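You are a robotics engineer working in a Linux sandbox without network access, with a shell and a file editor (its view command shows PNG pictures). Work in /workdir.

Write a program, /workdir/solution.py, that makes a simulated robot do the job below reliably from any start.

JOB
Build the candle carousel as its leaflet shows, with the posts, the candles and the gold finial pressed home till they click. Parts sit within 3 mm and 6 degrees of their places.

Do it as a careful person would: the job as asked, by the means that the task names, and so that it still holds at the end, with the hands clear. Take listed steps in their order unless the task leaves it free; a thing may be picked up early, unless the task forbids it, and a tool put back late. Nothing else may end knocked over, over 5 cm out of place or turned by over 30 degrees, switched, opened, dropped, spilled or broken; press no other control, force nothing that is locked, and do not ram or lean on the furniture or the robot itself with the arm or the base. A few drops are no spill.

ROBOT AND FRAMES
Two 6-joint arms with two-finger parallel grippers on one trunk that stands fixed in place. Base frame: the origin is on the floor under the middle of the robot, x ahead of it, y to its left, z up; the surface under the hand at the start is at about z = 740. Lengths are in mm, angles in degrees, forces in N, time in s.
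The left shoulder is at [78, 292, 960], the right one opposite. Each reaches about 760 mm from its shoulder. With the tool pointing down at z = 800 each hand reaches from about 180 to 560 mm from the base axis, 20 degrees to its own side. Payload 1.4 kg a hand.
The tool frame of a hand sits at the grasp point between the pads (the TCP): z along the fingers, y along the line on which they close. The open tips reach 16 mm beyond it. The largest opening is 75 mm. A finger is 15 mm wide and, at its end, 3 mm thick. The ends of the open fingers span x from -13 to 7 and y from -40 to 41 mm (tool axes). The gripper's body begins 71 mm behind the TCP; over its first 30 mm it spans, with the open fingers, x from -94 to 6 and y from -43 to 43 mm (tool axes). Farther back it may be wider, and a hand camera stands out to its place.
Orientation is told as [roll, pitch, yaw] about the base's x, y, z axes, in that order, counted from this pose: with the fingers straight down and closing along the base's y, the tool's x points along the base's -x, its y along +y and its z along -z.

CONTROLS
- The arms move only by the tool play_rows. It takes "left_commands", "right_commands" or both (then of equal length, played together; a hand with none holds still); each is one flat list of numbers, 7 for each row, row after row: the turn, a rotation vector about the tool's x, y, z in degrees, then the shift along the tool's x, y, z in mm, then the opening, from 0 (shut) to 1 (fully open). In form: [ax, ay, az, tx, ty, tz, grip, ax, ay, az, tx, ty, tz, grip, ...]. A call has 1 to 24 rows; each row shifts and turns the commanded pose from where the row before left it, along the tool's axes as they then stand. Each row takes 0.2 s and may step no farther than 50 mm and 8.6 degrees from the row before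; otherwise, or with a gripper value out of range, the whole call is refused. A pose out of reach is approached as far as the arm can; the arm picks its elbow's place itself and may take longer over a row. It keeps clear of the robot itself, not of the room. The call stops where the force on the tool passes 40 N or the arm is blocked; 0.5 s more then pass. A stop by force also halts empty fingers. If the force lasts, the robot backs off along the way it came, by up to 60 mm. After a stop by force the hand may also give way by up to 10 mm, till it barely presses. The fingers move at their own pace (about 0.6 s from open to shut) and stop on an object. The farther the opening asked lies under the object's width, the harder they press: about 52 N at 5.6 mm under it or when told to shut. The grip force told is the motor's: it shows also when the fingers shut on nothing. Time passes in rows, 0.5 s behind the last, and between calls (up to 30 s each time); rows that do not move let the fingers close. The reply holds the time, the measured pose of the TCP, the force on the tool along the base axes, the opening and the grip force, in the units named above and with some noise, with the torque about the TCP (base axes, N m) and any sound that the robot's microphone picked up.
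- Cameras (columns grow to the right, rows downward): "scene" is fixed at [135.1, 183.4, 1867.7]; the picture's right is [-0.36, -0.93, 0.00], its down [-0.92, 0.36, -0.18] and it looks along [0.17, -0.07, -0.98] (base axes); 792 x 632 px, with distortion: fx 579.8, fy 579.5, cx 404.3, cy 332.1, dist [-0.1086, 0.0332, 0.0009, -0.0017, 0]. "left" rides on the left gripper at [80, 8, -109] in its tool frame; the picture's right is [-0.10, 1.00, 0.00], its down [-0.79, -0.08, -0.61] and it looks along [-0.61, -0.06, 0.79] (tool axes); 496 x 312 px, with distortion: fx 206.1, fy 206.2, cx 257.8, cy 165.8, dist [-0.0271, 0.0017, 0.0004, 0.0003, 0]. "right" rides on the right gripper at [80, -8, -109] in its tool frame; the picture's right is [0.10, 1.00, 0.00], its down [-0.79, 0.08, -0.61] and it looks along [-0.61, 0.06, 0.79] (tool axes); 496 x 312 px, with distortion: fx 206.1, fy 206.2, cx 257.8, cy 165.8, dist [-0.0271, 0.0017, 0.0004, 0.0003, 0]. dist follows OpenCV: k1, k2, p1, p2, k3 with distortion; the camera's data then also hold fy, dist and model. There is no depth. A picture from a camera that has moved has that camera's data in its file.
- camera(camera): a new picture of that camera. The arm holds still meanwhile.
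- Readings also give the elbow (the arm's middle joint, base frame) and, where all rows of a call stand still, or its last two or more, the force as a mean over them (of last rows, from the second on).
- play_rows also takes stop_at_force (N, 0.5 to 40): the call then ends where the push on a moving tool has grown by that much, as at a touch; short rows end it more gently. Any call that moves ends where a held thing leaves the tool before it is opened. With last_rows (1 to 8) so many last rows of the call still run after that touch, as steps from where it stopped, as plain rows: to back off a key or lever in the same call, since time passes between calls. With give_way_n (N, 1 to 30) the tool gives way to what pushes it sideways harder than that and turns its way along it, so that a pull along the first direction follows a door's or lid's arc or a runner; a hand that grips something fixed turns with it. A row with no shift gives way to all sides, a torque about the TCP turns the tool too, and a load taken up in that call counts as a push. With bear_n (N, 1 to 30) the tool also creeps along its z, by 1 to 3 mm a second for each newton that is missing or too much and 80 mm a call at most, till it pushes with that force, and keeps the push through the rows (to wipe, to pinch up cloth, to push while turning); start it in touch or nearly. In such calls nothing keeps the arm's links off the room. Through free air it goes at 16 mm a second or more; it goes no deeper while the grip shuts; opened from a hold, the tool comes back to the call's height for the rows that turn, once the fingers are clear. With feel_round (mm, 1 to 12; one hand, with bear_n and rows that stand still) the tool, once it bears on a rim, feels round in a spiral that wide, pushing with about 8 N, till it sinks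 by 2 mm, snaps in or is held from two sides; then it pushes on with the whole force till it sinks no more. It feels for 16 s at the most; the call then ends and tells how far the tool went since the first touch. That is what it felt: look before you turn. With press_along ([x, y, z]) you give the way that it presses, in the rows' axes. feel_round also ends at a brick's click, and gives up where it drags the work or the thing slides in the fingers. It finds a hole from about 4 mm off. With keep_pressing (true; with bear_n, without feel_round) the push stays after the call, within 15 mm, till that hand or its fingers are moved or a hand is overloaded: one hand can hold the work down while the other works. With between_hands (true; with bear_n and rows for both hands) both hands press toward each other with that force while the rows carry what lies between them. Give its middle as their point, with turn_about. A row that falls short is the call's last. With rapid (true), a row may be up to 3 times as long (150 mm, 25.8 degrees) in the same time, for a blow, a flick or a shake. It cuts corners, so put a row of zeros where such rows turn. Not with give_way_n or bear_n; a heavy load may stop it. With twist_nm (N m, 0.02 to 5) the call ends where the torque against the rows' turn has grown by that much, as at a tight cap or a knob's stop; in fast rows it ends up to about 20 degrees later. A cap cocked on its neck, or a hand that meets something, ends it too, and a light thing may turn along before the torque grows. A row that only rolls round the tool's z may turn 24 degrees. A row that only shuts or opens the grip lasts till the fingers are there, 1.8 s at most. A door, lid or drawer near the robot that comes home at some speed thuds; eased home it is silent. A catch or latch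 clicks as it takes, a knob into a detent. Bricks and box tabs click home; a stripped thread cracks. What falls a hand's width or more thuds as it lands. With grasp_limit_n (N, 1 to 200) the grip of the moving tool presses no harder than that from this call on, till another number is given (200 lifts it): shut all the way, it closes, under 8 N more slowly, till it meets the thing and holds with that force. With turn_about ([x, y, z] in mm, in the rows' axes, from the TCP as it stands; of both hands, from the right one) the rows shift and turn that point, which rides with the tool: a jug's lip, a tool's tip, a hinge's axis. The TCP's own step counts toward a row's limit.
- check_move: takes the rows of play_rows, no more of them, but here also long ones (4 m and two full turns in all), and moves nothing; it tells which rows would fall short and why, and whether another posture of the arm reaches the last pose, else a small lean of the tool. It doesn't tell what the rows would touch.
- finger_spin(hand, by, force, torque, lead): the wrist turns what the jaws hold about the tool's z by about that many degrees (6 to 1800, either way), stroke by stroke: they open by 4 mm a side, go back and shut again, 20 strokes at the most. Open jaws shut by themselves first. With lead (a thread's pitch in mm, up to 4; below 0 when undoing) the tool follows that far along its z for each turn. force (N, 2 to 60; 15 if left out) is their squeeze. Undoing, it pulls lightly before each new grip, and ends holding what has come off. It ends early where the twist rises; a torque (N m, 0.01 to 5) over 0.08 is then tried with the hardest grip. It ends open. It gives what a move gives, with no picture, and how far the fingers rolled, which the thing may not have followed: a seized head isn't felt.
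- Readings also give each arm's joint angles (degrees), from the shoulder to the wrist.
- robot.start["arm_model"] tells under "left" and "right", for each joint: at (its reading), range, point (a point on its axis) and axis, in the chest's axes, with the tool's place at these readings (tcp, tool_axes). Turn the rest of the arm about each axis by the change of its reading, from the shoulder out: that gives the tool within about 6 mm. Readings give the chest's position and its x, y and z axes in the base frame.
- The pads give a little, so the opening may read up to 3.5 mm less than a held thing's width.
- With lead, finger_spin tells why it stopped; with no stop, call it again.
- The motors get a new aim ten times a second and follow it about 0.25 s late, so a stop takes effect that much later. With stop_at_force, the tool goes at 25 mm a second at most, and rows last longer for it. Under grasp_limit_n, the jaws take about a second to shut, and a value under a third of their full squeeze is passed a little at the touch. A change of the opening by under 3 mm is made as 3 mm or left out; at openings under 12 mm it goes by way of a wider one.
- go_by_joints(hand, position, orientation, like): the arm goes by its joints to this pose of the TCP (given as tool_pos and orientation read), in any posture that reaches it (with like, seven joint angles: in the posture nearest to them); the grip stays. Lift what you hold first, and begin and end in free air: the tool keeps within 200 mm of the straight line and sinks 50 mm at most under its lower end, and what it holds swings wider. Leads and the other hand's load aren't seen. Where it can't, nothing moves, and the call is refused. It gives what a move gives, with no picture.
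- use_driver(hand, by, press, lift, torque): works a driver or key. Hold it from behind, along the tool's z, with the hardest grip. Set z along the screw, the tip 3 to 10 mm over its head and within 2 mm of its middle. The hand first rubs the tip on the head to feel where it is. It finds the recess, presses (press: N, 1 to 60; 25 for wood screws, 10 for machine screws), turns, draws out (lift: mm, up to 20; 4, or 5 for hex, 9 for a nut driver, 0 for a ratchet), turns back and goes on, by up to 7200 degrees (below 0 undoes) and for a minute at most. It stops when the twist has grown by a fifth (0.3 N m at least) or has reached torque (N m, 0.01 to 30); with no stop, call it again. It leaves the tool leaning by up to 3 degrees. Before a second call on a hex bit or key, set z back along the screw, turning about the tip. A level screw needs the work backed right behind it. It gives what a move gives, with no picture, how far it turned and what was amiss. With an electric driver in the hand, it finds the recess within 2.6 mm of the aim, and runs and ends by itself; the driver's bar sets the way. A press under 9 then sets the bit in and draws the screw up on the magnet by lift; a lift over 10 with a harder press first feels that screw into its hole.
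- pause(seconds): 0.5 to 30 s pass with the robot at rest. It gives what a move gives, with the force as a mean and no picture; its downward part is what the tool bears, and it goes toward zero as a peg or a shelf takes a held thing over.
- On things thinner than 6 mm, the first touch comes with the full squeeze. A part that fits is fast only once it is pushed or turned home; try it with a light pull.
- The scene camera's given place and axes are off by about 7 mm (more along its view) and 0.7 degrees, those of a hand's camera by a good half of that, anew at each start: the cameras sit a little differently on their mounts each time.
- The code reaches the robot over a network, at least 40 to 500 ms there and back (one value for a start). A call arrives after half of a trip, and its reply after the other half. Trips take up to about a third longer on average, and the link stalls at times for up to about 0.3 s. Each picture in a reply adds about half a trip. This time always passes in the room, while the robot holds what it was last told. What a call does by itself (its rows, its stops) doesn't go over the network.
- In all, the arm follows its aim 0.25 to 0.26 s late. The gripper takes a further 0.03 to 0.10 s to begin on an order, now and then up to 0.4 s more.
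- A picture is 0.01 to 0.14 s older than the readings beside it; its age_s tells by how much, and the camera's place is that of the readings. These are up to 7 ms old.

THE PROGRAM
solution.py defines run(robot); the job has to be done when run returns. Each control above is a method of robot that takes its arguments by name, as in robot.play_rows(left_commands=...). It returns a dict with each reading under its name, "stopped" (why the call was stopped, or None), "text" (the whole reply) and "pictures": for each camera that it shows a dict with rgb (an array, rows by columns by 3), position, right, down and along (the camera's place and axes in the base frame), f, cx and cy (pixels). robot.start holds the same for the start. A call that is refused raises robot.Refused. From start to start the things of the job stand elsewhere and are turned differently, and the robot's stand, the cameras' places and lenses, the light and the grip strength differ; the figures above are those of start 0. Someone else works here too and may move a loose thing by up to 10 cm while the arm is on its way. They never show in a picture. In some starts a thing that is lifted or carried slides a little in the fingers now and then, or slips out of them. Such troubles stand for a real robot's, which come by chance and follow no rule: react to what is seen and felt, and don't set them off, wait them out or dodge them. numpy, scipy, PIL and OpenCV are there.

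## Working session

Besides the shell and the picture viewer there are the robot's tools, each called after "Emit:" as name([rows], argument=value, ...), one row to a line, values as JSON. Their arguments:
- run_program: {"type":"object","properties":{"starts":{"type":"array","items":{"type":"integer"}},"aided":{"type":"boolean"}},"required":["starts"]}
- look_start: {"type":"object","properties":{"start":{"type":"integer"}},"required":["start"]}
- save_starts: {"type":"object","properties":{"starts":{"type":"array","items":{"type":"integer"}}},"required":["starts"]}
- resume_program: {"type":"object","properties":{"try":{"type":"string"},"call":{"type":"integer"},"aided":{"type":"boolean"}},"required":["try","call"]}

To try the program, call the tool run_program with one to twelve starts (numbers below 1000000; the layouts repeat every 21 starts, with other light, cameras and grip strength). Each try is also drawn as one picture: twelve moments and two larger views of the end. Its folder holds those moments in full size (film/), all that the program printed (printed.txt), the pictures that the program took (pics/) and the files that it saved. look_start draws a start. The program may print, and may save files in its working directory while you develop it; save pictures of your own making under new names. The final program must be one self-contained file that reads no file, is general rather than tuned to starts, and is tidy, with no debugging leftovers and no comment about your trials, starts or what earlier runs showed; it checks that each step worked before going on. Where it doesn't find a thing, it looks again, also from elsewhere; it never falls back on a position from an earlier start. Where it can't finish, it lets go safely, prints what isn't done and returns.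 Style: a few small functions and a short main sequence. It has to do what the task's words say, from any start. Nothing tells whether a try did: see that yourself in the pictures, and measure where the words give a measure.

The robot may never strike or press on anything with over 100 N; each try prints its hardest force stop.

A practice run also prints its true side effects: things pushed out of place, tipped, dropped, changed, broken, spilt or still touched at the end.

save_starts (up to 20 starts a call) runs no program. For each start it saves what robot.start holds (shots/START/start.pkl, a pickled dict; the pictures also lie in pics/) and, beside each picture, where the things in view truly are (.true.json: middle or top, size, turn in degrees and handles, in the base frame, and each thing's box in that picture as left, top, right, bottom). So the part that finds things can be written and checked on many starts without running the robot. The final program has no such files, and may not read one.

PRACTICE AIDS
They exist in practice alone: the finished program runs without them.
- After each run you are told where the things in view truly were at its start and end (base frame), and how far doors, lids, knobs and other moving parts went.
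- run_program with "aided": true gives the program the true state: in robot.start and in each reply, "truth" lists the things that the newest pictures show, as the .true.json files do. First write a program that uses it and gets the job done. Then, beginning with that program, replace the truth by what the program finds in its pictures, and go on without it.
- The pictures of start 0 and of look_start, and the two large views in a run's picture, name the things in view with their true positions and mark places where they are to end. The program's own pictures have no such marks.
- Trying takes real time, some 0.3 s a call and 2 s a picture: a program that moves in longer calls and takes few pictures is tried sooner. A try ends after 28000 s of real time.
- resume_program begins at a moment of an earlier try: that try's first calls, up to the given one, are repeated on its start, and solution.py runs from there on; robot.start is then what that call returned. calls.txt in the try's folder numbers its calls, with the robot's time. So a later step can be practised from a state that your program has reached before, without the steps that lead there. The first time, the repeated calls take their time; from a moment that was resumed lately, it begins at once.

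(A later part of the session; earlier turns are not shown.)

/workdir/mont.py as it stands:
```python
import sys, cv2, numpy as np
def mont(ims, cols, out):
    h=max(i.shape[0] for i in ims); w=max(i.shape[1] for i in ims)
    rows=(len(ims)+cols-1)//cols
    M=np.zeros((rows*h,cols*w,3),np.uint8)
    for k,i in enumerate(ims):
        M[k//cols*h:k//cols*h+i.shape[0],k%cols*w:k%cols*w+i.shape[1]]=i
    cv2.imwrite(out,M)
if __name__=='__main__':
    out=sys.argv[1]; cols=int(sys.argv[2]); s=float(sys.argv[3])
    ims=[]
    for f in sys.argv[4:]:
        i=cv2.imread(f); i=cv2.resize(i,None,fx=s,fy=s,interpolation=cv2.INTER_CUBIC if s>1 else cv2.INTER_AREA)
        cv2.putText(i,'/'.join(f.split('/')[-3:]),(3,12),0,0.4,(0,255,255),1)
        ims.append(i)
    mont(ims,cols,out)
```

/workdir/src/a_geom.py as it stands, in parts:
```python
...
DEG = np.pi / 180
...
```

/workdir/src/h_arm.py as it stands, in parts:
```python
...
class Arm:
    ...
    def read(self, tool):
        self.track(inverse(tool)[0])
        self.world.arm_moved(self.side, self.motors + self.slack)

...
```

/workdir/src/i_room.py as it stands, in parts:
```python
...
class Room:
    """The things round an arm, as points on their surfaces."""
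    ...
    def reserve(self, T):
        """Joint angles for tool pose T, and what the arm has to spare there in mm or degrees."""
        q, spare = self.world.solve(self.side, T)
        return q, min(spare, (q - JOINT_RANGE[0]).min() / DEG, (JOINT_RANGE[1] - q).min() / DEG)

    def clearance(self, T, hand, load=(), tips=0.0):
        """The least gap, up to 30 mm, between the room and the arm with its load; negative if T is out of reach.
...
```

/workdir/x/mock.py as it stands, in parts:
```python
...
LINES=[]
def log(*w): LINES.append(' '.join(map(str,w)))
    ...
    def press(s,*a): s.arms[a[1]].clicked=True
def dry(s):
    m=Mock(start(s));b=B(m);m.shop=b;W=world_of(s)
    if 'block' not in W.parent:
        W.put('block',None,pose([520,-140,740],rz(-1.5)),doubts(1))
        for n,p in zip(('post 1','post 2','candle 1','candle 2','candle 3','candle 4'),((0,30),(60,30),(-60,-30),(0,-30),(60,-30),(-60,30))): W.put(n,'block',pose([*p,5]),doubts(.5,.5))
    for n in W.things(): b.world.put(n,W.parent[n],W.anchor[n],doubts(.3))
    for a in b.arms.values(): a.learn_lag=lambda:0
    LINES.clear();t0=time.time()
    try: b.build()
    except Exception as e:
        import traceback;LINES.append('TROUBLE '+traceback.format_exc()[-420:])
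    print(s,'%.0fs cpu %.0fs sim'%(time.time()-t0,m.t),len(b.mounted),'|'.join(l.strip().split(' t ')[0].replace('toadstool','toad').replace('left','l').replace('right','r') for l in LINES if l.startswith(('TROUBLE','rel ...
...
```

```bash
cd /workdir && cat src/b_shape.py src/d_vision.py src/e_fit.py src/k_find.py; cat x/q2.py x/ed.py x/show.py build.py
```

```text
# ---------------------------------------------------------------- shapes

RED, GREEN, WALNUT, PINE, BRASS, BLACK, HOLE, PALE, PLAIN = range(9)


class Shape:
    """Turned bodies (x, y, profile of (r, z, paint)) and convex bodies (corners, paint).

    A profile runs from below, round the outside, to the top. PLAIN surfaces hide what lies
    behind them, but their own outline is not looked for."""

    def __init__(self, lathes=(), hulls=()):
        self.cones = np.array([(x, y, *a[:2], *b[:2], a[2]) for x, y, profile in lathes
                               for a, b in zip(profile, profile[1:])], float).reshape(-1, 7)
        self.hulls, rims = [], []
        for corners, paint in hulls:
            hull = ConvexHull(np.array(corners, float))
            self.hulls.append((np.unique(hull.equations.round(5), axis=0), paint))
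            for face, corner_ids in enumerate(hull.simplices):
                for k in range(3):
                    flat = hull.equations[face, :3] @ hull.equations[hull.neighbors[face, k], :3] > 0.9999
                    if not flat and paint != PLAIN:
                        a, b, c = hull.points[np.roll(corner_ids, -k - 1)]
                        rims.append(np.r_[a, b, c, hull.equations[face, :3], paint])
        self.rims = np.array(rims).reshape(-1, 13)
        ring = np.array([(1, 0), (0, 1), (-1, 0), (0, -1)])
        self.extent = np.vstack([np.c_[c[:2] + c[k] * ring, np.full(4, c[k + 1])] for c in self.cones for k in (2, 4)]
                                + [np.array(corners, float) for corners, _ in hulls])
        self.middle = (self.extent.min(0) + self.extent.max(0)) / 2
        self.radius = np.linalg.norm(self.extent - self.middle, axis=1).max()

    @cached_property
    def skin(self):
        """Points that cover the surface, a few mm apart."""
        points = [np.c_[np.array(around(int(1.5 * r) + 1, r)) + (x, y), np.full(int(1.5 * r) + 1, z)]
                  for x, y, r0, z0, r1, z1, _ in self.cones
                  for r, z in np.linspace((r0, z0), (r1, z1), int(np.hypot(r1 - r0, z1 - z0) / 5) + 2)]
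        for a, b, c in self.rims[:, :9].reshape(-1, 3, 3):
            for share in np.linspace(0, 1, int(np.linalg.norm(c - (a + b) / 2) / 5) + 2):
                points.append(c + share * (np.linspace(a, b, int(np.linalg.norm(b - a) / 5) + 2) - c))
        points = np.vstack(points)
        return points[np.unique((points / 4).round(), axis=0, return_index=True)[1]]

    def cast(self, eye, rays):
        """For unit rays from the eye: distance to the first surface, its paint and its normal."""
        far, paint, normal = np.full(len(rays), np.inf), np.full(len(rays), -1), np.zeros((len(rays), 3))
        if len(self.cones):
            x, y, r0, z0, r1, z1, paints = self.cones.T
            rise = np.where(abs(z1 - z0) < 0.01, 0.01, z1 - z0)
            slope = (r1 - r0) / rise
            ox, oy, r, dr = eye[0] - x, eye[1] - y, r0 + slope * (eye[2] - z0), slope * rays[:, 2:]
            a = 1 - rays[:, 2:] ** 2 - dr * dr
            b = ox * rays[:, :1] + oy * rays[:, 1:2] - r * dr
            root = b * b - a * (ox * ox + oy * oy - r * r)
            t = (-b - np.sign(rise) * np.sqrt(abs(root))) / np.where(a == 0, 1e-12, a)
            along = (eye[2] + t * rays[:, 2:] - z0) / rise
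            t[(root < 0) | (t < 0) | (along < 0) | (along > 1)] = np.inf
            k, far = t.argmin(1), t.min(1)
            hit = np.isfinite(far)
            k = k[hit]
            outward = unit(eye[:2] + far[hit, None] * rays[hit, :2] - self.cones[k, :2])
            paint[hit], normal[hit] = paints[k], unit(np.c_[outward * rise[k, None], (r0 - r1)[k]])
        for planes, hull_paint in self.hulls:
            rate = rays @ planes[:, :3].T
            t = -(planes[:, :3] @ eye + planes[:, 3]) / np.where(rate == 0, 1e-12, rate)
            enter = np.where(rate < 0, t, -np.inf)
            near = enter.max(1)
            hit = (near > 0) & (near < np.where(rate >= 0, t, np.inf).min(1)) & (near < far - 0.05)
            far[hit], paint[hit], normal[hit] = near[hit], hull_paint, planes[enter[hit].argmax(1), :3]
        return far, paint, normal

    def borders(self, eye, step):
        """Points on the borders of the surfaces that face the eye: place, tangent, inward direction."""
        found = [np.zeros((0, 9))]
        for x, y, r0, z0, r1, z1, paint in self.cones:
            if paint == PLAIN:
                continue
            dr, dz = r1 - r0, z1 - z0
            distance, bearing = np.hypot(eye[0] - x, eye[1] - y), np.arctan2(eye[1] - y, eye[0] - x)
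            for r, z, way in ((r0, z0, 1), (r1, z1, -1)):
                a = np.linspace(0, 2 * np.pi, max(8, int(2 * np.pi * r / step)) if r > 0 else 0, endpoint=False)
                a = a[dz * (distance * np.cos(a - bearing) - r) - dr * (eye[2] - z) > 0]
                c, s, one = np.cos(a), np.sin(a), np.ones(len(a))
                found.append(np.c_[x + r * c, y + r * s, z * one, -s, c, 0 * one, way * np.c_[dr * c, dr * s, dz * one]])
            grazing = (r0 + dr / dz * (eye[2] - z0)) / distance if dz > 0 else 1
            count = round(np.hypot(dr, dz) / step)
            if abs(grazing) < 1 and count:
                t = (np.arange(count)[:, None] + 0.5) / count
                for side in (-1, 1):
                    c, s = np.cos(bearing + side * np.arccos(grazing)), np.sin(bearing + side * np.arccos(grazing))
                    line = np.array([dr * c, dr * s, dz])
                    found.append(np.c_[[x + r0 * c, y + r0 * s, z0] + t * line,
                                       np.tile(np.r_[line, -c, -s, 0], (count, 1))])
        for a, b, c, normal in self.rims[:, :12].reshape(-1, 4, 3):
            count = round(np.linalg.norm(b - a) / step)
            if normal @ (eye - a) > 0 and count:
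                t = (np.arange(count)[:, None] + 0.5) / count
                found.append(np.c_[a + t * (b - a), np.tile(np.r_[b - a, c - a], (count, 1))])
        found = np.vstack(found)
        return found[:, :3], unit(found[:, 3:6]), unit(found[:, 6:])


# ---------------------------------------------------------------- pictures

def ramp(x, low, high):
    return np.clip((x - low) / (high - low), 0, 1)


def stated_pose(data):
    left, _, right = np.linalg.svd(np.array([data["right"], data["down"], data["along"]]).T)
    return pose(data["position"], left @ right)


class Picture:
    """A picture, balanced on the grey table, with a map for each paint of how well the pixels match it.

    tints holds the table's colour in this camera's earlier pictures."""

    def __init__(self, data, tints):
        self.focal = np.array([data["f"], data.get("fy", data["f"])])
        self.centre = np.array([data["cx"], data["cy"]])
        self.lens = np.array(data.get("dist", np.zeros(5)), float)
        self.stated = stated_pose(data)
        self.size = np.array(data["rgb"].shape[1::-1])
        rgb = data["rgb"].astype(np.float32)
        grey = self.table_grey(rgb)
        tints.append(grey / grey[1])
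        self.rgb = rgb / np.float32(grey[1] * np.median(tints, axis=0))
        hue, sat, val = cv2.split(cv2.cvtColor(self.rgb, cv2.COLOR_RGB2HSV))
        hue = (hue + 60) % 360 - 60
        yellow = ramp(hue, 27, 32) * ramp(hue, 68, 55) * ramp(val, 0.05, 0.16)
        self.paints = np.array([
            ramp(hue, -22, -12) * ramp(hue, 20, 12) * ramp(sat, 0.3, 0.55) * ramp(val, 0.05, 0.18),
            ramp(hue, 60, 90) * ramp(hue, 175, 155) * ramp(sat, 0.12, 0.28) * ramp(val * sat, 0.02, 0.06),
            ramp(hue, 10, 18) * ramp(hue, 35, 30) * ramp(sat, 0.2, 0.42) * ramp(val, 1.15, 0.95) * ramp(val, 0.04, 0.1),
            yellow * ramp(sat + 0.25 * np.minimum(val, 1), 0.35, 0.5) * ramp(sat + 0.4 * val, 1.2, 1.05),
            yellow * ramp(sat + 0.4 * val, 0.7, 0.98),
            ramp(val, 0.5, 0.25) * ramp(val * sat, 0.16, 0.07),
            ramp(val, 1.0, 0.0),
            ramp(sat, 0.3, 0.15) * ramp(val, 0.3, 0.55),
        ], np.float32)

    def table_grey(self, rgb):
        spots = np.mgrid[200:660:10, -500:600:10, TABLE:TABLE + 1].reshape(3, -1).T
        spots = carry(inv(self.stated), spots)
        pixels = self.project(spots[spots[:, 2] > 30])
        pixels = pixels[self.inside(pixels)].astype(int)
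        for colours in (rgb[pixels[:, 1], pixels[:, 0]], rgb.reshape(-1, 3)[::7]):
            grey = colours[(colours.max(1) > 85) & (np.ptp(colours, axis=1) < 0.24 * colours.max(1))]
            if len(grey) > 60:
                return np.median(grey, axis=0)
        return np.float32([170, 170, 170])

    def project(self, points):
        """Pixels of points that are given in the camera's frame."""
        x, y = (points[:, :2] / np.maximum(points[:, 2:], 1)).T
        k1, k2, p1, p2, _ = self.lens
        r = np.minimum(x * x + y * y, 4)
        scale = 1 + k1 * r + k2 * r * r
        return np.c_[x * scale + 2 * p1 * x * y + p2 * (r + 2 * x * x),
                     y * scale + 2 * p2 * x * y + p1 * (r + 2 * y * y)] * self.focal + self.centre

    def rays(self, pixels):
        flat = (np.array(pixels, float).reshape(-1, 1, 2) - self.centre) / self.focal
        flat = cv2.undistortPoints(flat, np.eye(3), self.lens).reshape(-1, 2)
        return unit(np.c_[flat, np.ones(len(flat))])

    def inside(self, pixels, margin=1):
        return ((pixels >= margin) & (pixels <= self.size - 1 - margin)).all(-1)


def look_up(image, pixels, how=cv2.INTER_LINEAR):
    pixels = pixels.astype(np.float32)
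    return cv2.remap(image, pixels[..., 0], pixels[..., 1], how, borderMode=cv2.BORDER_REPLICATE)


def first_hit(bodies, rays):
    """Distance, paint and normal of what rays from the camera meet among (shape, pose in the camera)."""
    far, paint, normal = np.full(len(rays), np.inf), np.full(len(rays), -1), np.zeros((len(rays), 3))
    for shape, T in bodies:
        middle = carry(T, shape.middle)
        near = np.flatnonzero(middle @ middle - np.maximum(rays @ middle, 0) ** 2 < shape.radius ** 2)
        if len(near):
            t, p, n = shape.cast(inv(T)[:3, 3], rays[near] @ T[:3, :3])
            hit = t < far[near]
            far[near[hit]], paint[near[hit]], normal[near[hit]] = t[hit], p[hit], n[hit] @ T[:3, :3].T
    return far, paint, normal


class Outline:
    """The edges that a shape at pose T in the camera should show among the other bodies."""

    def __init__(self, picture, shape, T, others=(), up=None, spacing=2.5):
        step = spacing * np.linalg.norm(carry(T, shape.middle)) / picture.focal[0]
        points, tangents, inward = shape.borders(inv(T)[:3, 3], step)
        seen = carry(T, points)
        keep = picture.inside(picture.project(seen), 3) & (seen[:, 2] > 15)
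        points, seen = points[keep], seen[keep]
        tangents, inward = tangents[keep] @ T[:3, :3].T, inward[keep] @ T[:3, :3].T
        rays, distance = unit(seen), np.linalg.norm(seen, axis=1)
        out = unit(np.cross(rays, tangents))
        out *= -np.sign((out * inward).sum(1, keepdims=True)) / picture.focal[0]
        far, paint, normal = first_hit([(shape, T)], unit(rays - 0.1 * out))
        _, beyond, beyond_normal = first_hit([(shape, T), *others], unit(rays + 0.1 * out))
        shade = (beyond_normal - normal) @ (T[:3, 2] if up is None else up)
        keep = (abs(far - distance) < 3) & (paint != PLAIN) & ((beyond != paint) | (shade > 0.7))
        for side in (-1.5, 2.5):
            keep &= first_hit(others, unit(rays + side * out))[0] > distance - 1
        self.points, self.shaded = points[keep], (beyond == paint)[keep]
        self.paint = np.where(self.shaded, HOLE, paint[keep])
        self.pixels = picture.project(seen[keep])
        along = unit(picture.project((seen + 0.1 * tangents)[keep]) - self.pixels)
        across = np.c_[along[:, 1], -along[:, 0]]
        self.normals = across * np.sign((across * (picture.project((seen + distance[:, None] * out)[keep])
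                                                   - self.pixels)).sum(1, keepdims=True))

    def contrast(self, picture, pixels, reach):
        """How much better the picture matches each edge's paint just inside these pixels than outside."""
        result = np.zeros(pixels.shape[:2], np.float32)
        for paint in np.unique(self.paint):
            ours = self.paint == paint
            offset = reach * self.normals[ours, None]
            image = -picture.rgb[..., 1] if paint == HOLE else picture.paints[paint]
            step = look_up(image, pixels[ours] - offset) - look_up(image, pixels[ours] + offset)
            result[ours] = np.clip(step * (4 if paint == HOLE else 1.5), -1, 1)
        return result

    def candidates(self, picture, reach, count=4):
        """For each edge point the likeliest edges along its normal: offsets in pixels, and qualities."""
        offsets = np.arange(-reach - 1.5, reach + 1.6, 0.25)
        lines = self.pixels[:, None] + offsets[:, None] * self.normals[:, None]
        aside = np.c_[self.normals[:, 1], -self.normals[:, 0]][:, None]
        colours = sum(look_up(picture.rgb, lines + k * aside, cv2.INTER_CUBIC) for k in (-0.7, 0, 0.7)) / 3
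        slope = 4 * np.linalg.norm(gaussian_filter1d(colours, 1.5, axis=1, order=1), axis=2)
        before, here, after = slope[:, :-2], slope[:, 1:-1], slope[:, 2:]
        light = 0.25 + 0.75 * colours[:, 1:-1].max(2)
        quality = ((here > before) & (here >= after)) * ramp(here / light, 0.04, 0.17) \
            * np.maximum(self.contrast(picture, lines[:, 1:-1], 1.3), 0)
        exact = offsets[1:-1] + 0.125 * (before - after) / np.minimum(before - 2 * here + after, -1e-9)
        best = np.argsort(-quality, axis=1)[:, :count]
        quality = np.take_along_axis(quality, best, 1)
        return np.where(quality > 0, np.take_along_axis(exact, best, 1), 0), quality

    def rates(self, picture, T):
        """Pixels that each edge point moves along its normal per unit of nudge to T."""
        arms = self.points @ T[:3, :3].T
        seen = arms + T[:3, 3]
        shift = np.array([((picture.project(seen + 0.1 * axis) - picture.project(seen)) * self.normals).sum(1) * 10
                          for axis in np.eye(3)]).T
        return np.c_[shift, np.cross(arms, shift)]


def slide_to_match(picture, outline, T, spread):
    """T, changed within its spread so that the whole outline matches the picture best; and how well it does."""
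    arm = outline.points.mean(0) @ T[:3, :3].T
    here = picture.project((T[:3, 3] + arm)[None])[0]
    moves = np.array([picture.project((T[:3, 3] + arm + v[:3] + np.cross(v[3:], arm))[None])[0] - here
                      for v in np.eye(6) * 1e-3]).T * 1e3
    in_picture = moves @ spread @ moves.T + np.eye(2) * 0.5
    reach = np.minimum(3.5 * np.sqrt(np.diag(in_picture)), 70).astype(int)
    stride = 1 if reach.prod() < 400 else 2
    shifts = np.mgrid[-reach[0]:reach[0] + 1:stride, -reach[1]:reach[1] + 1:stride].reshape(2, -1).T
    cost = (shifts @ np.linalg.inv(in_picture) * shifts).sum(1)
    shifts, cost = shifts[cost < 14], cost[cost < 14]
    match = outline.contrast(picture, outline.pixels[:, None] + shifts, 2.0).mean(0)
    best = shifts[np.argmax(match - 0.008 * cost)]
    return nudged(T, spread @ moves.T @ np.linalg.solve(in_picture, best) * (reach.max() > 3)), match.max()


def fit_outline(picture, shape, expected, spread, others=(), up=None):
    """Fits a shape that is expected at a pose in the camera, with this covariance, to the picture's edges.

    Gives None if too little is in view; else the pose, the edges' information matrix and gradient at that
    pose, and the share of the expected edges that was found."""
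    outline = Outline(picture, shape, expected, others, up, 4.0)
    if len(outline.points) < 8:
        return None
    T = slide_to_match(picture, outline, expected, spread)[0]
    prior = np.linalg.inv(spread + np.diag([1e-3] * 3 + [1e-7] * 3))
    rates = outline.rates(picture, expected)
    doubt = np.sqrt(np.percentile((rates @ spread * rates).sum(1), 80))
    for reach, widths in ((9, (4, 3, 2.2)), (5, (2.2, 1.6, 1.2)), (3, (1.2, 0.9, 0.7)), (2, (0.6, 0.5, 0.45))):
        if widths[0] > max(2 * doubt, 1.3):
            continue
        outline = Outline(picture, shape, T, others, up)
        if len(outline.points) < 12:
            return None
        offsets, quality = outline.candidates(picture, reach)
        rates = np.c_[outline.rates(picture, T), ~outline.shaded]
        off, step = np.r_[gap(expected, T), 0], np.zeros(7)
        stiffness = np.diag([0.0] * 6 + [1 / EDGE_BIAS ** 2])
        stiffness[:6, :6] = prior
        for width in np.repeat(widths, 2):
            belief = quality * np.exp(-0.5 * ((offsets - (rates @ step)[:, None]) / width) ** 2)
            belief /= belief.sum(1, keepdims=True) + 0.25
            weight = 1 / (max(width, EDGE_NOISE) ** 2 * (1 + belief.sum() / EDGE_COUNT))
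            information = weight * (rates.T * belief.sum(1)) @ rates
            pull = weight * rates.T @ (belief * offsets).sum(1)
            step = np.linalg.solve(information + stiffness, pull - stiffness @ off)
        T = nudged(T, step[:6])
    pull -= information[:, :6] @ step[:6]
    share = information[:6, 6] / (information[6, 6] + stiffness[6, 6])
    found = (belief.sum(1) > 0.4).mean()
    return T, information[:6, :6] - np.outer(share, information[6, :6]), pull[:6] - share * pull[6], found


EDGE_NOISE, EDGE_BIAS, EDGE_COUNT = 0.45, 0.2, 60


# ---------------------------------------------------------------- finding things

# How a thing shows from afar: its main paint, the height of that patch on its axis and its size; after how many
# degrees it looks the same when upright; and the tilts at which it can rest.
Patch = namedtuple("Patch", "paint height size period tilts")
PATCHES = {
    "base": Patch(WALNUT, 16, 55, 180, (0,)),
    "block": Patch(PINE, 20, 45, 180, (0,)),
    "fan": Patch(RED, 22, 10, 45, (0,)),
    "turntable": Patch(PINE, 8, 30, 0, (0, 106)),
    "bridge": Patch(GREEN, 10, 50, 180, (0,)),
    "post": Patch(PINE, 66, 35, 0, (90,)),
    "candle": Patch(RED, 32, 16, 0, (90,)),
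    "toadstool": Patch(RED, 36, 10, 0, (0, 77)),
    "tree": Patch(GREEN, 30, 11, 0, (0, 95)),
    "finial": Patch(BRASS, 14, 8, 0, (84, 0)),
}
ALIKE = np.eye(5)
ALIKE[BRASS, [WALNUT, PINE]] = ALIKE[PINE, BRASS] = 0.7
FIELD = np.mgrid[150:701:4, -640:721:4].transpose(1, 2, 0)


def resting(name, tilt, yaw, place, floor=TABLE):
    """The pose of a thing that rests on a level surface, with its patch over place."""
    R = rz(yaw) @ ry(tilt * DEG)
    foot = np.r_[place[:2] - PATCHES[kind(name)].height * R[:2, 2], floor - (SHAPES[kind(name)].extent @ R[2]).min()]
    return pose(foot, R)


def over_table(picture, eye):
    """A mask over the field of the places that lie within the table as a picture shows it."""
    seen = carry(eye, np.dstack([FIELD, np.full(FIELD.shape[:2], TABLE)]).reshape(-1, 3))
    pixels = picture.project(seen).reshape(FIELD.shape)
    grey = (look_up(picture.paints[PALE], pixels) > 0.5) & (abs(look_up(picture.rgb[..., 1], pixels) - 0.95) < 0.3)
    grey = cv2.erode(np.uint8(grey & picture.inside(pixels)), np.ones((5, 5)))
    if grey.any():
        cv2.fillConvexPoly(grey, cv2.convexHull(cv2.findNonZero(grey)), 1)
    return cv2.dilate(grey, np.ones((13, 13)))


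def unexplained_patches(world, picture, camera, name):
    """Places where the picture shows a thing's paint but nothing else is known to be, the strongest first."""
    patch, eye = PATCHES[kind(name)], inv(world.pose(camera))
    level = (resting(name, patch.tilts[0], 0, np.zeros(2)) @ [0, 0, patch.height, 1])[2]
    spots = np.dstack([FIELD, np.full(FIELD.shape[:2], level)])
    seen = carry(eye, spots.reshape(-1, 3))
    pixels = picture.project(seen)
    paint = look_up(picture.paints[patch.paint], pixels.reshape(FIELD.shape)).ravel()
    paint *= picture.inside(pixels) & (seen[:, 2] > 0.4 * np.linalg.norm(seen, axis=1))
    painted, hidden = np.flatnonzero(paint > 0.05), np.zeros(len(paint), np.uint8)
    far, known, _ = first_hit(world.bodies(camera, name), unit(seen[painted]))
    hidden[painted] = (known == patch.paint) | (far < np.linalg.norm(seen[painted], axis=1) + 8)
    hidden = cv2.dilate(hidden.reshape(FIELD.shape[:2]), np.ones((3, 3)))
    paint = paint.reshape(hidden.shape) * (1 - hidden) * over_table(picture, eye)
    near, wide = (gaussian_filter(paint, size / 4, mode="constant") for size in (patch.size, 2 * patch.size))
    strength = near - wide
    peaks = (strength == maximum_filter(strength, 7)) & (strength > 0.035)
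    return spots[peaks][np.argsort(-strength[peaks])[:6]]


def guesses(world, picture, camera, name):
    """Where a thing might be, as (parent, pose in it, deviations)."""
    patch, eye = PATCHES[kind(name)], world.pose(camera)[:3, 3]
    if kind(name) in ("post", "candle") and "block" in world.parent and camera != "scene camera":
        for slot in SLOTS:
            if not world.occupied("block", (*slot, 5)):
                yield "block", pose([*slot, 5]), doubts([0.7, 0.7, 0.4], 1)
    for spot in unexplained_patches(world, picture, camera, name):
        for tilt in patch.tilts:
            period = 360 if tilt else patch.period
            for yaw in np.arange(0, max(period, 1), 15) * DEG:
                level = (resting(name, tilt, 0, spot) @ [0, 0, patch.height, 1])[2]
                place = eye + (spot - eye) * (level - eye[2]) / (spot[2] - eye[2])
                spread = 3 + patch.size / 7
                yield None, resting(name, tilt, yaw, place), doubts([spread, spread, 0.4], 2 * bool(tilt) + 0.1, 6 * bool(period))


def likeness(picture, shape, T, others):
    """How well a shape at pose T in the camera is filled with its paints, and how colourless it is round it."""
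    corners = picture.project(carry(T, shape.skin))
    low, high = np.maximum(corners.min(0) - 6, 0).astype(int), np.minimum(corners.max(0) + 6, picture.size - 1).astype(int)
    stride = 1 + int((high - low).max()) // 90
    rows, columns = np.mgrid[low[1]:high[1] + 1:stride, low[0]:high[0] + 1:stride]
    rays = picture.rays(np.c_[columns.ravel(), rows.ravel()])
    far, paint, _ = (v.reshape(*rows.shape, -1)[..., 0] for v in first_hit([(shape, T)], rays))
    other = first_hit(others, rays)[0].reshape(rows.shape)
    inside = (far < other) & (paint < BLACK)
    distance = cv2.distanceTransform(np.uint8((paint < 0) & np.isinf(other)), cv2.DIST_L2, 3) * stride
    ring = (distance > 1.9) & (cv2.distanceTransform(np.uint8(paint < 0), cv2.DIST_L2, 3) * stride < 5 + stride)
    paints = picture.paints[:BLACK, rows, columns]
    filled = (ALIKE[paint[inside]] * paints[:, inside].T).max(1, initial=0).sum() / (inside.sum() + 3)
    return filled, 1 - paints[:, ring].max(0, initial=0).sum() / (ring.sum() + 3)


def search(world, picture, camera, name):
    """Looks for a thing all over a picture, and takes it into the world if it is found."""
    shape, others, eye = SHAPES[kind(name)], world.bodies(camera, name), inv(world.pose(camera))
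    rough, best, doubted = [], (0, None, None), lru_cache(lambda parent: world.spread(camera, parent))
    for parent, local, deviations in guesses(world, picture, camera, name):
        frame = eye @ world.pose(parent)
        axes, lever = np.kron(np.eye(2), frame[:3, :3]), np.eye(6)
        lever[:3, 3:] = np.cross(np.eye(3), frame[:3, :3] @ local[:3, 3]).T
        spread = axes * deviations ** 2 @ axes.T + lever @ doubted(parent) @ lever.T
        outline = Outline(picture, shape, frame @ local, others, eye[:3, 2], 4.0)
        if len(outline.points) >= 8:
            rough.append((slide_to_match(picture, outline, frame @ local, spread)[1], (parent, local, deviations),
                          frame @ local, spread))
    for _, guess, expected, spread in sorted(rough, key=lambda option: -option[0])[:6]:
        fit = fit_outline(picture, shape, expected, spread, others, eye[:3, 2])
        if fit:
            best = max(best, (fit[3] * np.prod(likeness(picture, shape, fit[0], others)), guess, fit),
                       key=lambda option: option[0])
    score, guess, fit = best
    if score > SURE:
        parent, local, deviations = guess
        world.put(name, parent, local, deviations if parent else deviations * [20, 20, 1, 1, 1, 3])
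        world.learn(camera, name, *fit[:3])
    return score


def find_pegs(world, picture, camera):
    """Finds how the turntable is turned, from its pegs."""
    scores, T = [], world.relative(camera, "turntable")
    angles, others = np.arange(0, 120, 3) * DEG, world.bodies(camera, "turntable")
    for angle in angles:
        outline = Outline(picture, SHAPES["turntable"], T @ pose([0, 0, 0], rz(angle)), others, spacing=1.5)
        pegs = abs(np.hypot(*outline.points[:, :2].T) - 33) < 5
        scores.append(outline.contrast(picture, outline.pixels[:, None], 1.3)[pegs].sum() / (pegs.sum() + 10))
    local = world.relative(world.parent["turntable"], "turntable") @ pose([0, 0, 0], rz(angles[np.argmax(scores)]))
    world.put("turntable", world.parent["turntable"], local, doubts(0.3, 0.5, 2.5))
    return np.array(scores)


SURE = 0.36
exec(open('/workdir/x/dev.py').read());exec(open('/workdir/x/aid.py').read());import copy
def world_of(s):
    th={}
    for k in (s%21,s%21+21):
        if k<40:
            for t in truth(k): th[(t['name'],tuple(t['centre']))]=t
    th=list(th.values());W=World(start(s));put_truth(W,[t for t in th if NAMES.get(t['name']) not in('post','candle')])
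    for n,p in zip(('post 1','post 2','candle 1','candle 2','candle 3','candle 4'),((0,30),(60,30),(-60,-30),(0,-30),(60,-30),(-60,30))):
        if 'block' in W.parent: W.put(n,'block',pose([*p,5]),doubts(.5,.5))
    return W
def seats(W):
    far=lambda p:-carry(W.pose('base'),[*p,0])[0]
    return [('turntable','base',pose([0,0,22.6]))]+[(n,'turntable',pose([*p,6])) for n,p in zip(('toadstool 1','toadstool 2','tree'),PEGS)]+[(f'post {k+1}','base',pose([*p,18])) for k,p in enumerate(sorted(SOCKETS,key=far))]+[(f'candle {k+1}','base',pose([*p,20])) for k,p in enumerate(sorted(CUPS,key=far))]+[('bridge','base',pose([0,0,148])),('fan','turntable',pose([0,0,145])),('finial','turntable',pose([0,0,169]))]
if __name__=='__main__':
  for s in map(int,sys.argv[1:]):
    W=world_of(s);out=[];t0=time.time()
    for n,par,L in seats(W):
        if kind(n) not in('toadstool','tree'):
            pl=dict(holds(W,n,W.pose(par)@L,rise_from(n)));g=best_grip(n,dict(holds(W,n,W.pose(n),25,pl)),pl) if n in W.parent else None
            out.append(f'{n[:3]} '+(f'{g.side[0]}{g.lean}:{g.score:.0f}' if g else 'RELAY' if pl else 'NOPLACE')+f'/{max([v[0] for v in pl.values()],default=0):.0f}')
        W.put(n,par,L,doubts(.1))
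    print(s,W.pose('base')[:2,3],'%.0fs'%(time.time()-t0),' '.join(out),flush=True)
def sub(f,a,b):
    f='/workdir/src/'+f+'.py';s=open(f).read();assert s.count(a)==1,(f,s.count(a),a);open(f,'w').write(s.replace(a,b))
def between(f,a,b,new):
    f='/workdir/src/'+f+'.py';s=open(f).read();i=s.index(a);j=s.index(b,i) if b else len(s);open(f,'w').write(s[:i]+new+s[j:])
# show.py RUN idx[,idx...] [names] : logged pictures with the believed outlines
exec(open('/workdir/x/dev.py').read())
L=pickle.load(open(glob.glob(f'/workdir/runs/{sys.argv[1]}*/log.pkl')[0] if not os.path.isdir('/workdir/runs/'+sys.argv[1]) else f'/workdir/runs/{sys.argv[1]}/log.pkl','rb'));ims=[]
idx=[int(i) for i in sys.argv[2].split(',')];raw='raw' in sys.argv;only=[a for a in sys.argv[3:] if a!='raw']
for i in idx:
    e=L[i];P=Picture(e['pic'],list(e['tints']));eye=inv(e['cam']);B={n:(hand_shape(n,round(e['opening'][n]*2)/2) if n in SIDES else SHAPES[kind(n)],eye@T) for n,T in e['poses'].items()}
    W_=900 if len(idx)<=4 else 620;x0,y0,x1,y1=0,0,*P.size
    if only:
        u=np.vstack([P.project(carry(B[n][1],B[n][0].extent)) for n in only if n in B]);x0,y0=np.maximum(u.min(0).astype(int)-25,0);x1,y1=np.minimum(u.max(0).astype(int)+25,P.size)
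    s=min(W_/(x1-x0),W_*.64/(y1-y0));im=cv2.resize(np.ascontiguousarray(e['pic']['rgb'][y0:y1,x0:x1,::-1]),None,fx=s,fy=s,interpolation=cv2.INTER_CUBIC)
    for n,(sh,T) in ({} if raw else B).items():
        o=Outline(P,sh,T,[b for m,b in B.items() if m!=n],eye[:3,2])
        if not len(o.points): continue
        d,q=o.candidates(P,2);ok=((abs(d)<.7)&(q>.2)).any(1)
        for p,k in zip(o.pixels,ok): cv2.circle(im,tuple((((p-[x0,y0]+.5)*s-.5)*16).astype(int)),14,(255,255,0) if k else (255,0,255),-1,cv2.LINE_AA,4)
    if e['side']!='scene': im=cv2.rotate(im,cv2.ROTATE_180)
    cv2.putText(im,f"{i} {e['side']}",(4,16),0,.55,(0,0,255),2);ims.append(im)
c=2 if len(ims)<=4 else 3;h=max(i.shape[0] for i in ims);w=max(i.shape[1] for i in ims);c=max(c,min(len(ims),1860//w));c=min(c,len(ims))
out=np.zeros((h*-(-len(ims)//c),w*c,3),np.uint8)
for k,im in enumerate(ims): out[k//c*h:k//c*h+im.shape[0],k%c*w:k%c*w+im.shape[1]]=im
cv2.imwrite('/workdir/v/s.png',out)
import glob,sys
src=''.join(open(f).read() for f in sorted(glob.glob('/workdir/src/*.py')))
for f in sys.argv[1:]: src+='\n\n'+open(f).read()
open('/workdir/solution.py','w').write(src)
```

View /workdir/start0/pics/000_scene.png

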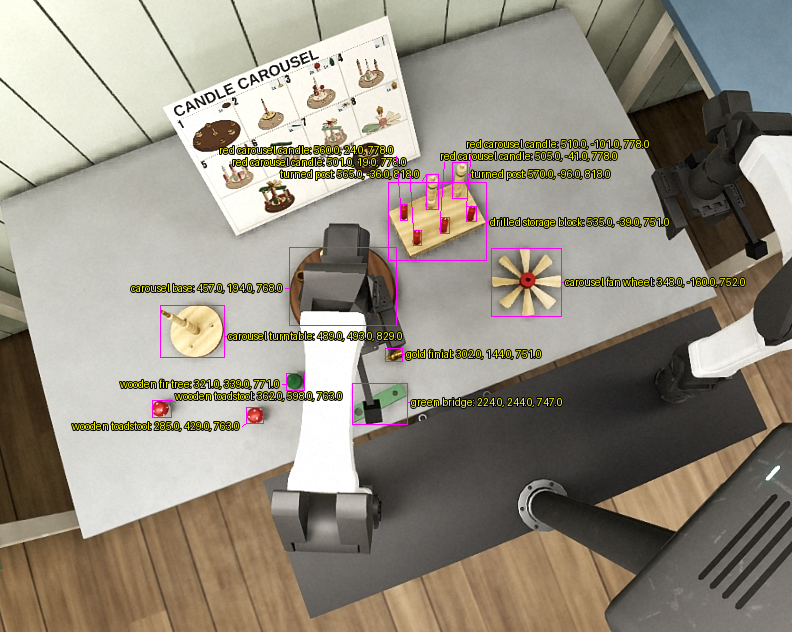

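```bash
cd /workdir && cat x/dev.py | head -30; python3 x/mock.py 0 1 v | cut -c1-1200
```

```text
import sys,glob,pickle,json,inspect,os
os.environ['OMP_NUM_THREADS']=os.environ['OPENBLAS_NUM_THREADS']='1'
sys.path[:0]=['/workdir','/workdir/x']
for f in sorted(glob.glob('/workdir/src/*.py')): exec(compile(open(f).read(),f,'exec'))
from mont import mont
from scipy.spatial import cKDTree
np.set_printoptions(precision=2,suppress=True,linewidth=170)
def defaults(f): return {k:v.default for k,v in inspect.signature(f).parameters.items()}
def truth(s):
    th={}
    for c in ('scene','left','right'):
        for t in json.load(open(f'/workdir/shots/{s}/pics/000_{c}.true.json'))['things']: th[(t['name'],tuple(t['centre']))]=t
    return list(th.values())
def start(s): return pickle.load(open(f'/workdir/shots/{s}/start.pkl','rb'))
def cov(t,r): return np.diag(np.r_[np.ones(3)*t,np.ones(3)*r*DEG]**2)
def draw(pic,shape,T,others=(),box=500,pad=10,up=None):
    o=Outline(pic,shape,T,others,up);u=o.pixels
    if not len(u): return np.zeros((50,50,3),np.uint8)
    x0,y0=np.maximum(u.min(0).astype(int)-pad,0);x1,y1=np.minimum(u.max(0).astype(int)+pad,pic.size)
    s=min(box/(x1-x0),box/(y1-y0),9)
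    im=cv2.resize(np.clip(pic.rgb[y0:y1,x0:x1,::-1]*170,0,255).astype(np.uint8),None,fx=s,fy=s,interpolation=cv2.INTER_CUBIC)
    d,q=o.candidates(pic,2);ok=((abs(d)<.7)&(q>.2)).any(1)
    for p,k in zip(u,ok): cv2.circle(im,tuple((((p-[x0,y0]+.5)*s-.5)*16).astype(int)),18,(255,255,0) if k else (255,0,255),-1,cv2.LINE_AA,4)
    return cv2.rotate(im,cv2.ROTATE_180) if pic.size[0]==496 else im
def joint(build,P,free,views,widths=(1.5,1.2,1,.8,.6,.5,.4,.4),psig=2.,quiet=False):
    """views: list of dict(pic,T,others,sig)"""
    P=dict(P);P0=dict(P);n=len(free)
    for v in views: v.setdefault('T0',v['T'])
    for w in widths:
        sh=build(**P);alt=[build(**{**P,k:P[k]+.02}) for k in free]
0 4s cpu 118s sim 3 turntable 110 l 20|pegs None|toad 1 104 l 46|toad 2 107 l 46|tree 97 l 0|TROUBLE the l hand has no free way|TROUBLE : the l hand has no free way

During handling of the above exception, another exception occurred:

Traceback (most recent call last):
  File "/workdir/x/mock.py", line 38, in dry
    try: b.build()
         ~~~~~~~^^
  File "/workdir/src/m_work.py", line 284, in build
    self.recover()
    ~~~~~~~~~~~~^^
  File "/workdir/src/m_work.py", line 267, in recover
    raise RuntimeError('holding')
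RuntimeError: holding
1 3s cpu 91s sim 2 turntable 110 l 20|pegs None|toad 1 108 l 46|toad 2 92 l 50|TROUBLE the l hand has no free way|TROUBLE : the l hand has no free way

During handling of the above exception, another exception occurred:

Traceback (most recent call last):
  File "/workdir/x/mock.py", line 38, in dry
    try: b.build()
         ~~~~~~~^^
  File "/workdir/src/m_work.py", line 284, in build
    self.recover()
    ~~~~~~~~~~~~^^
  File "/workdir/src/m_work.py", line 267, in recover
    raise RuntimeError('holding')
RuntimeError: holding
```

```bash
cd /workdir && python3 - <<'E'
s=open('x/mock.py').read()
s=s.replace("import traceback;LINES.append('TROUBLE '+traceback.format_exc()[-420:])","import traceback;LINES.append('TROUBLE '+(repr(e) if isinstance(e,RuntimeError) else traceback.format_exc()[-420:]))")
s=s.replace("def dry(s):","""_route=Room.route
def route(s,a,b,hand,load=()):
    r=_route(s,a,b,hand,load)
    if r is None: log('no route',sys._getframe(2).f_code.co_name,*['%s c%.0f r%.0f q%s'%(T[:3,3].round(),s.clearance(T,hand,load),s.reserve(T)[1],(s.reserve(T)[0]/DEG).round()) for T in (a,b)])
    return r
Room.route=route
def dry(s):""")
open('x/mock.py','w').write(s)
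E
(python3 x/mock.py 0 1 2 3 5 7 8 > /tmp/a.txt &  python3 x/mock.py 12 15 16 17 18 20 > /tmp/b.txt; wait); cat /tmp/a.txt /tmp/b.txt | cut -c1-420
```

```text
0 4s cpu 118s sim 3 no route insert [320. 338. 819.] c30 r47 q[  7.  18.  31. -49.   0.  -7.] [487. 182. 845.] c9 r19 q[-19.  52. -30. -21.  -0. -41.]|TROUBLE the l hand has no free way|TROUBLE RuntimeError('holding')
1 4s cpu 91s sim 2 no route insert [523. 300. 810.] c30 r50 q[   0.   28.   35. -112.    0.    0.] [507.  66. 837.] c8 r23 q[-39.  58. -34. -25.  49.  88.]|TROUBLE the l hand has no free way|TROUBLE RuntimeError('holding')
2 8s cpu 239s sim 6 no route insert [ 521. -170.  827.] c17 r36 q[-45.  63. -33. -81.  -5.  -3.] [554.  96. 840.] c19 r37 q[-11.  57. -30. -40. -51. -72.]|TROUBLE the l hand has no free way|TROUBLE RuntimeError('holding')
3 9s cpu 180s sim 3 spin -151.71969713113043 r 16|no route reach_for [450.  -0. 919.] c16 r8 q[ 48.  52. -44. -10. -44. -87.] [418. 101. 843.] c30 r78 q[ 48.  37.   7. -89.   2.   1.]|TROUBLE the r hand has no free way|no route reach_for [450.  -0. 919.] c16 r8 q[ 48.  52. -44. -10. -44. -87.] [418. 101. 843.] c30 r78 q[ 48.  37.   7. -89.   2.   1.]|TROUBLE the r hand has no free way|no route reach_for [450.  -0. 91
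5 4s cpu 92s sim 2 no route insert [560. 233. 811.] c30 r66 q[ -7.  35.  19. -99.  -2.  -2.] [446. -37. 837.] c9 r14 q[-51.  64. -46. -16.  45.  92.]|TROUBLE the l hand has no free way|TROUBLE RuntimeError('holding')
7 11s cpu 146s sim 3 move base [  0. -20.   0.   0.   0.   0.]|move base [-20.   0.   0.   0.   0.   0.]|spin -136.07968282777153 l 15|no route reach_for [498. 139. 846.] c30 r24 q[ -9.  49. -21. -26. -46. -92.] [430.  33. 963.] c30 r5 q[-41.  42. -39.  -7.  29.  80.]|TROUBLE the l hand has no free way|spin -136.07968282777153 l 15|no route reach_for [498. 139. 846.] c30 r24 q[ -9.  49. -21. -26. -46. -92.] [430.  33
8 8s cpu 157s sim 4 no route reach_for [529. 231. 875.] c8 r11 q[ -3.  54. -41. -13.  -0.  73.] [493. -13. 908.] c30 r63 q[-37.  34.  -8. -65.   4.   5.]|TROUBLE the l hand has no free way|no route reach_for [529. 231. 875.] c8 r11 q[ -3.  54. -41. -13.  -0.  73.] [493. -13. 908.] c30 r63 q[-37.  34.  -8. -65.   4.   5.]|TROUBLE the l hand has no free way|no route reach_for [529. 231. 875.] c8 r11 q[ -3.  54. -41. -1
12 5s cpu 121s sim 3 no route insert [278. 329. 819.] c30 r43 q[  6.  10.  42. -51.   0.  -6.] [490. 122. 845.] c8 r13 q[-26.  59. -43. -15.  -0. -44.]|TROUBLE the l hand has no free way|TROUBLE RuntimeError('holding')
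15 11s cpu 301s sim 7 move base [ 0.  0.  0.  0.  0. 22.]|spin -179.37407220939926 l 15|no route insert [ 535. -171.  827.] c17 r26 q[-46.  66. -40. -77.   4.   4.] [595. 164. 840.] c21 r31 q[ -4.  60. -37. -40. -50. -68.]|TROUBLE the l hand has no free way|TROUBLE RuntimeError('holding')
16 10s cpu 178s sim 3 move base [-20.  20.   0.   0.   0.   0.]|spin 157.4956992804091 l 15|no route reach_for [531.  64. 944.] c18 r8 q[-36.  56. -56. -13.  43.  71.] [300. 311. 848.] c21 r22 q[ 19. -15.  63. -72. -35. -51.]|TROUBLE the l hand has no free way|no route reach_for [531.  64. 944.] c18 r8 q[-36.  56. -56. -13.  43.  71.] [300. 311. 848.] c21 r22 q[ 19. -15.  63. -72. -35. -51.]|TROUBLE the l hand has no
17 12s cpu 187s sim 3 move base [  0. -20.   0.   0.   0. -22.]|spin -133.6924273403369 r 13|no route reach_for [574. -99. 919.] c17 r9 q[ 30.  59. -55. -22. -41. -63.] [486.  46. 843.] c30 r78 q[ 37.  39.   2. -86.  10.   9.]|TROUBLE the r hand has no free way|no route reach_for [574. -99. 919.] c17 r9 q[ 30.  59. -55. -22. -41. -63.] [486.  46. 843.] c30 r78 q[ 37.  39.   2. -86.  10.   9.]|TROUBLE the r hand has n
18 6s cpu 170s sim 3 no route insert [299. 246. 816.] c30 r67 q[ 66.  51. -13. -84.   4.   3.] [508.  16. 842.] c9 r29 q[ 26.  59. -38. -37.  44.  67.]|TROUBLE the r hand has no free way|TROUBLE RuntimeError('holding')
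20 8s cpu 131s sim 3 move base [ 0.  0.  0.  0.  0. 22.]|no route insert [338. 454. 819.] c30 r42 q[ 28.  29.  16. -44.   0.  -8.] [493. 136. 845.] c9 r16 q[-25.  55. -37. -18.  -0. -55.]|TROUBLE the l hand has no free way|TROUBLE RuntimeError('holding')
```

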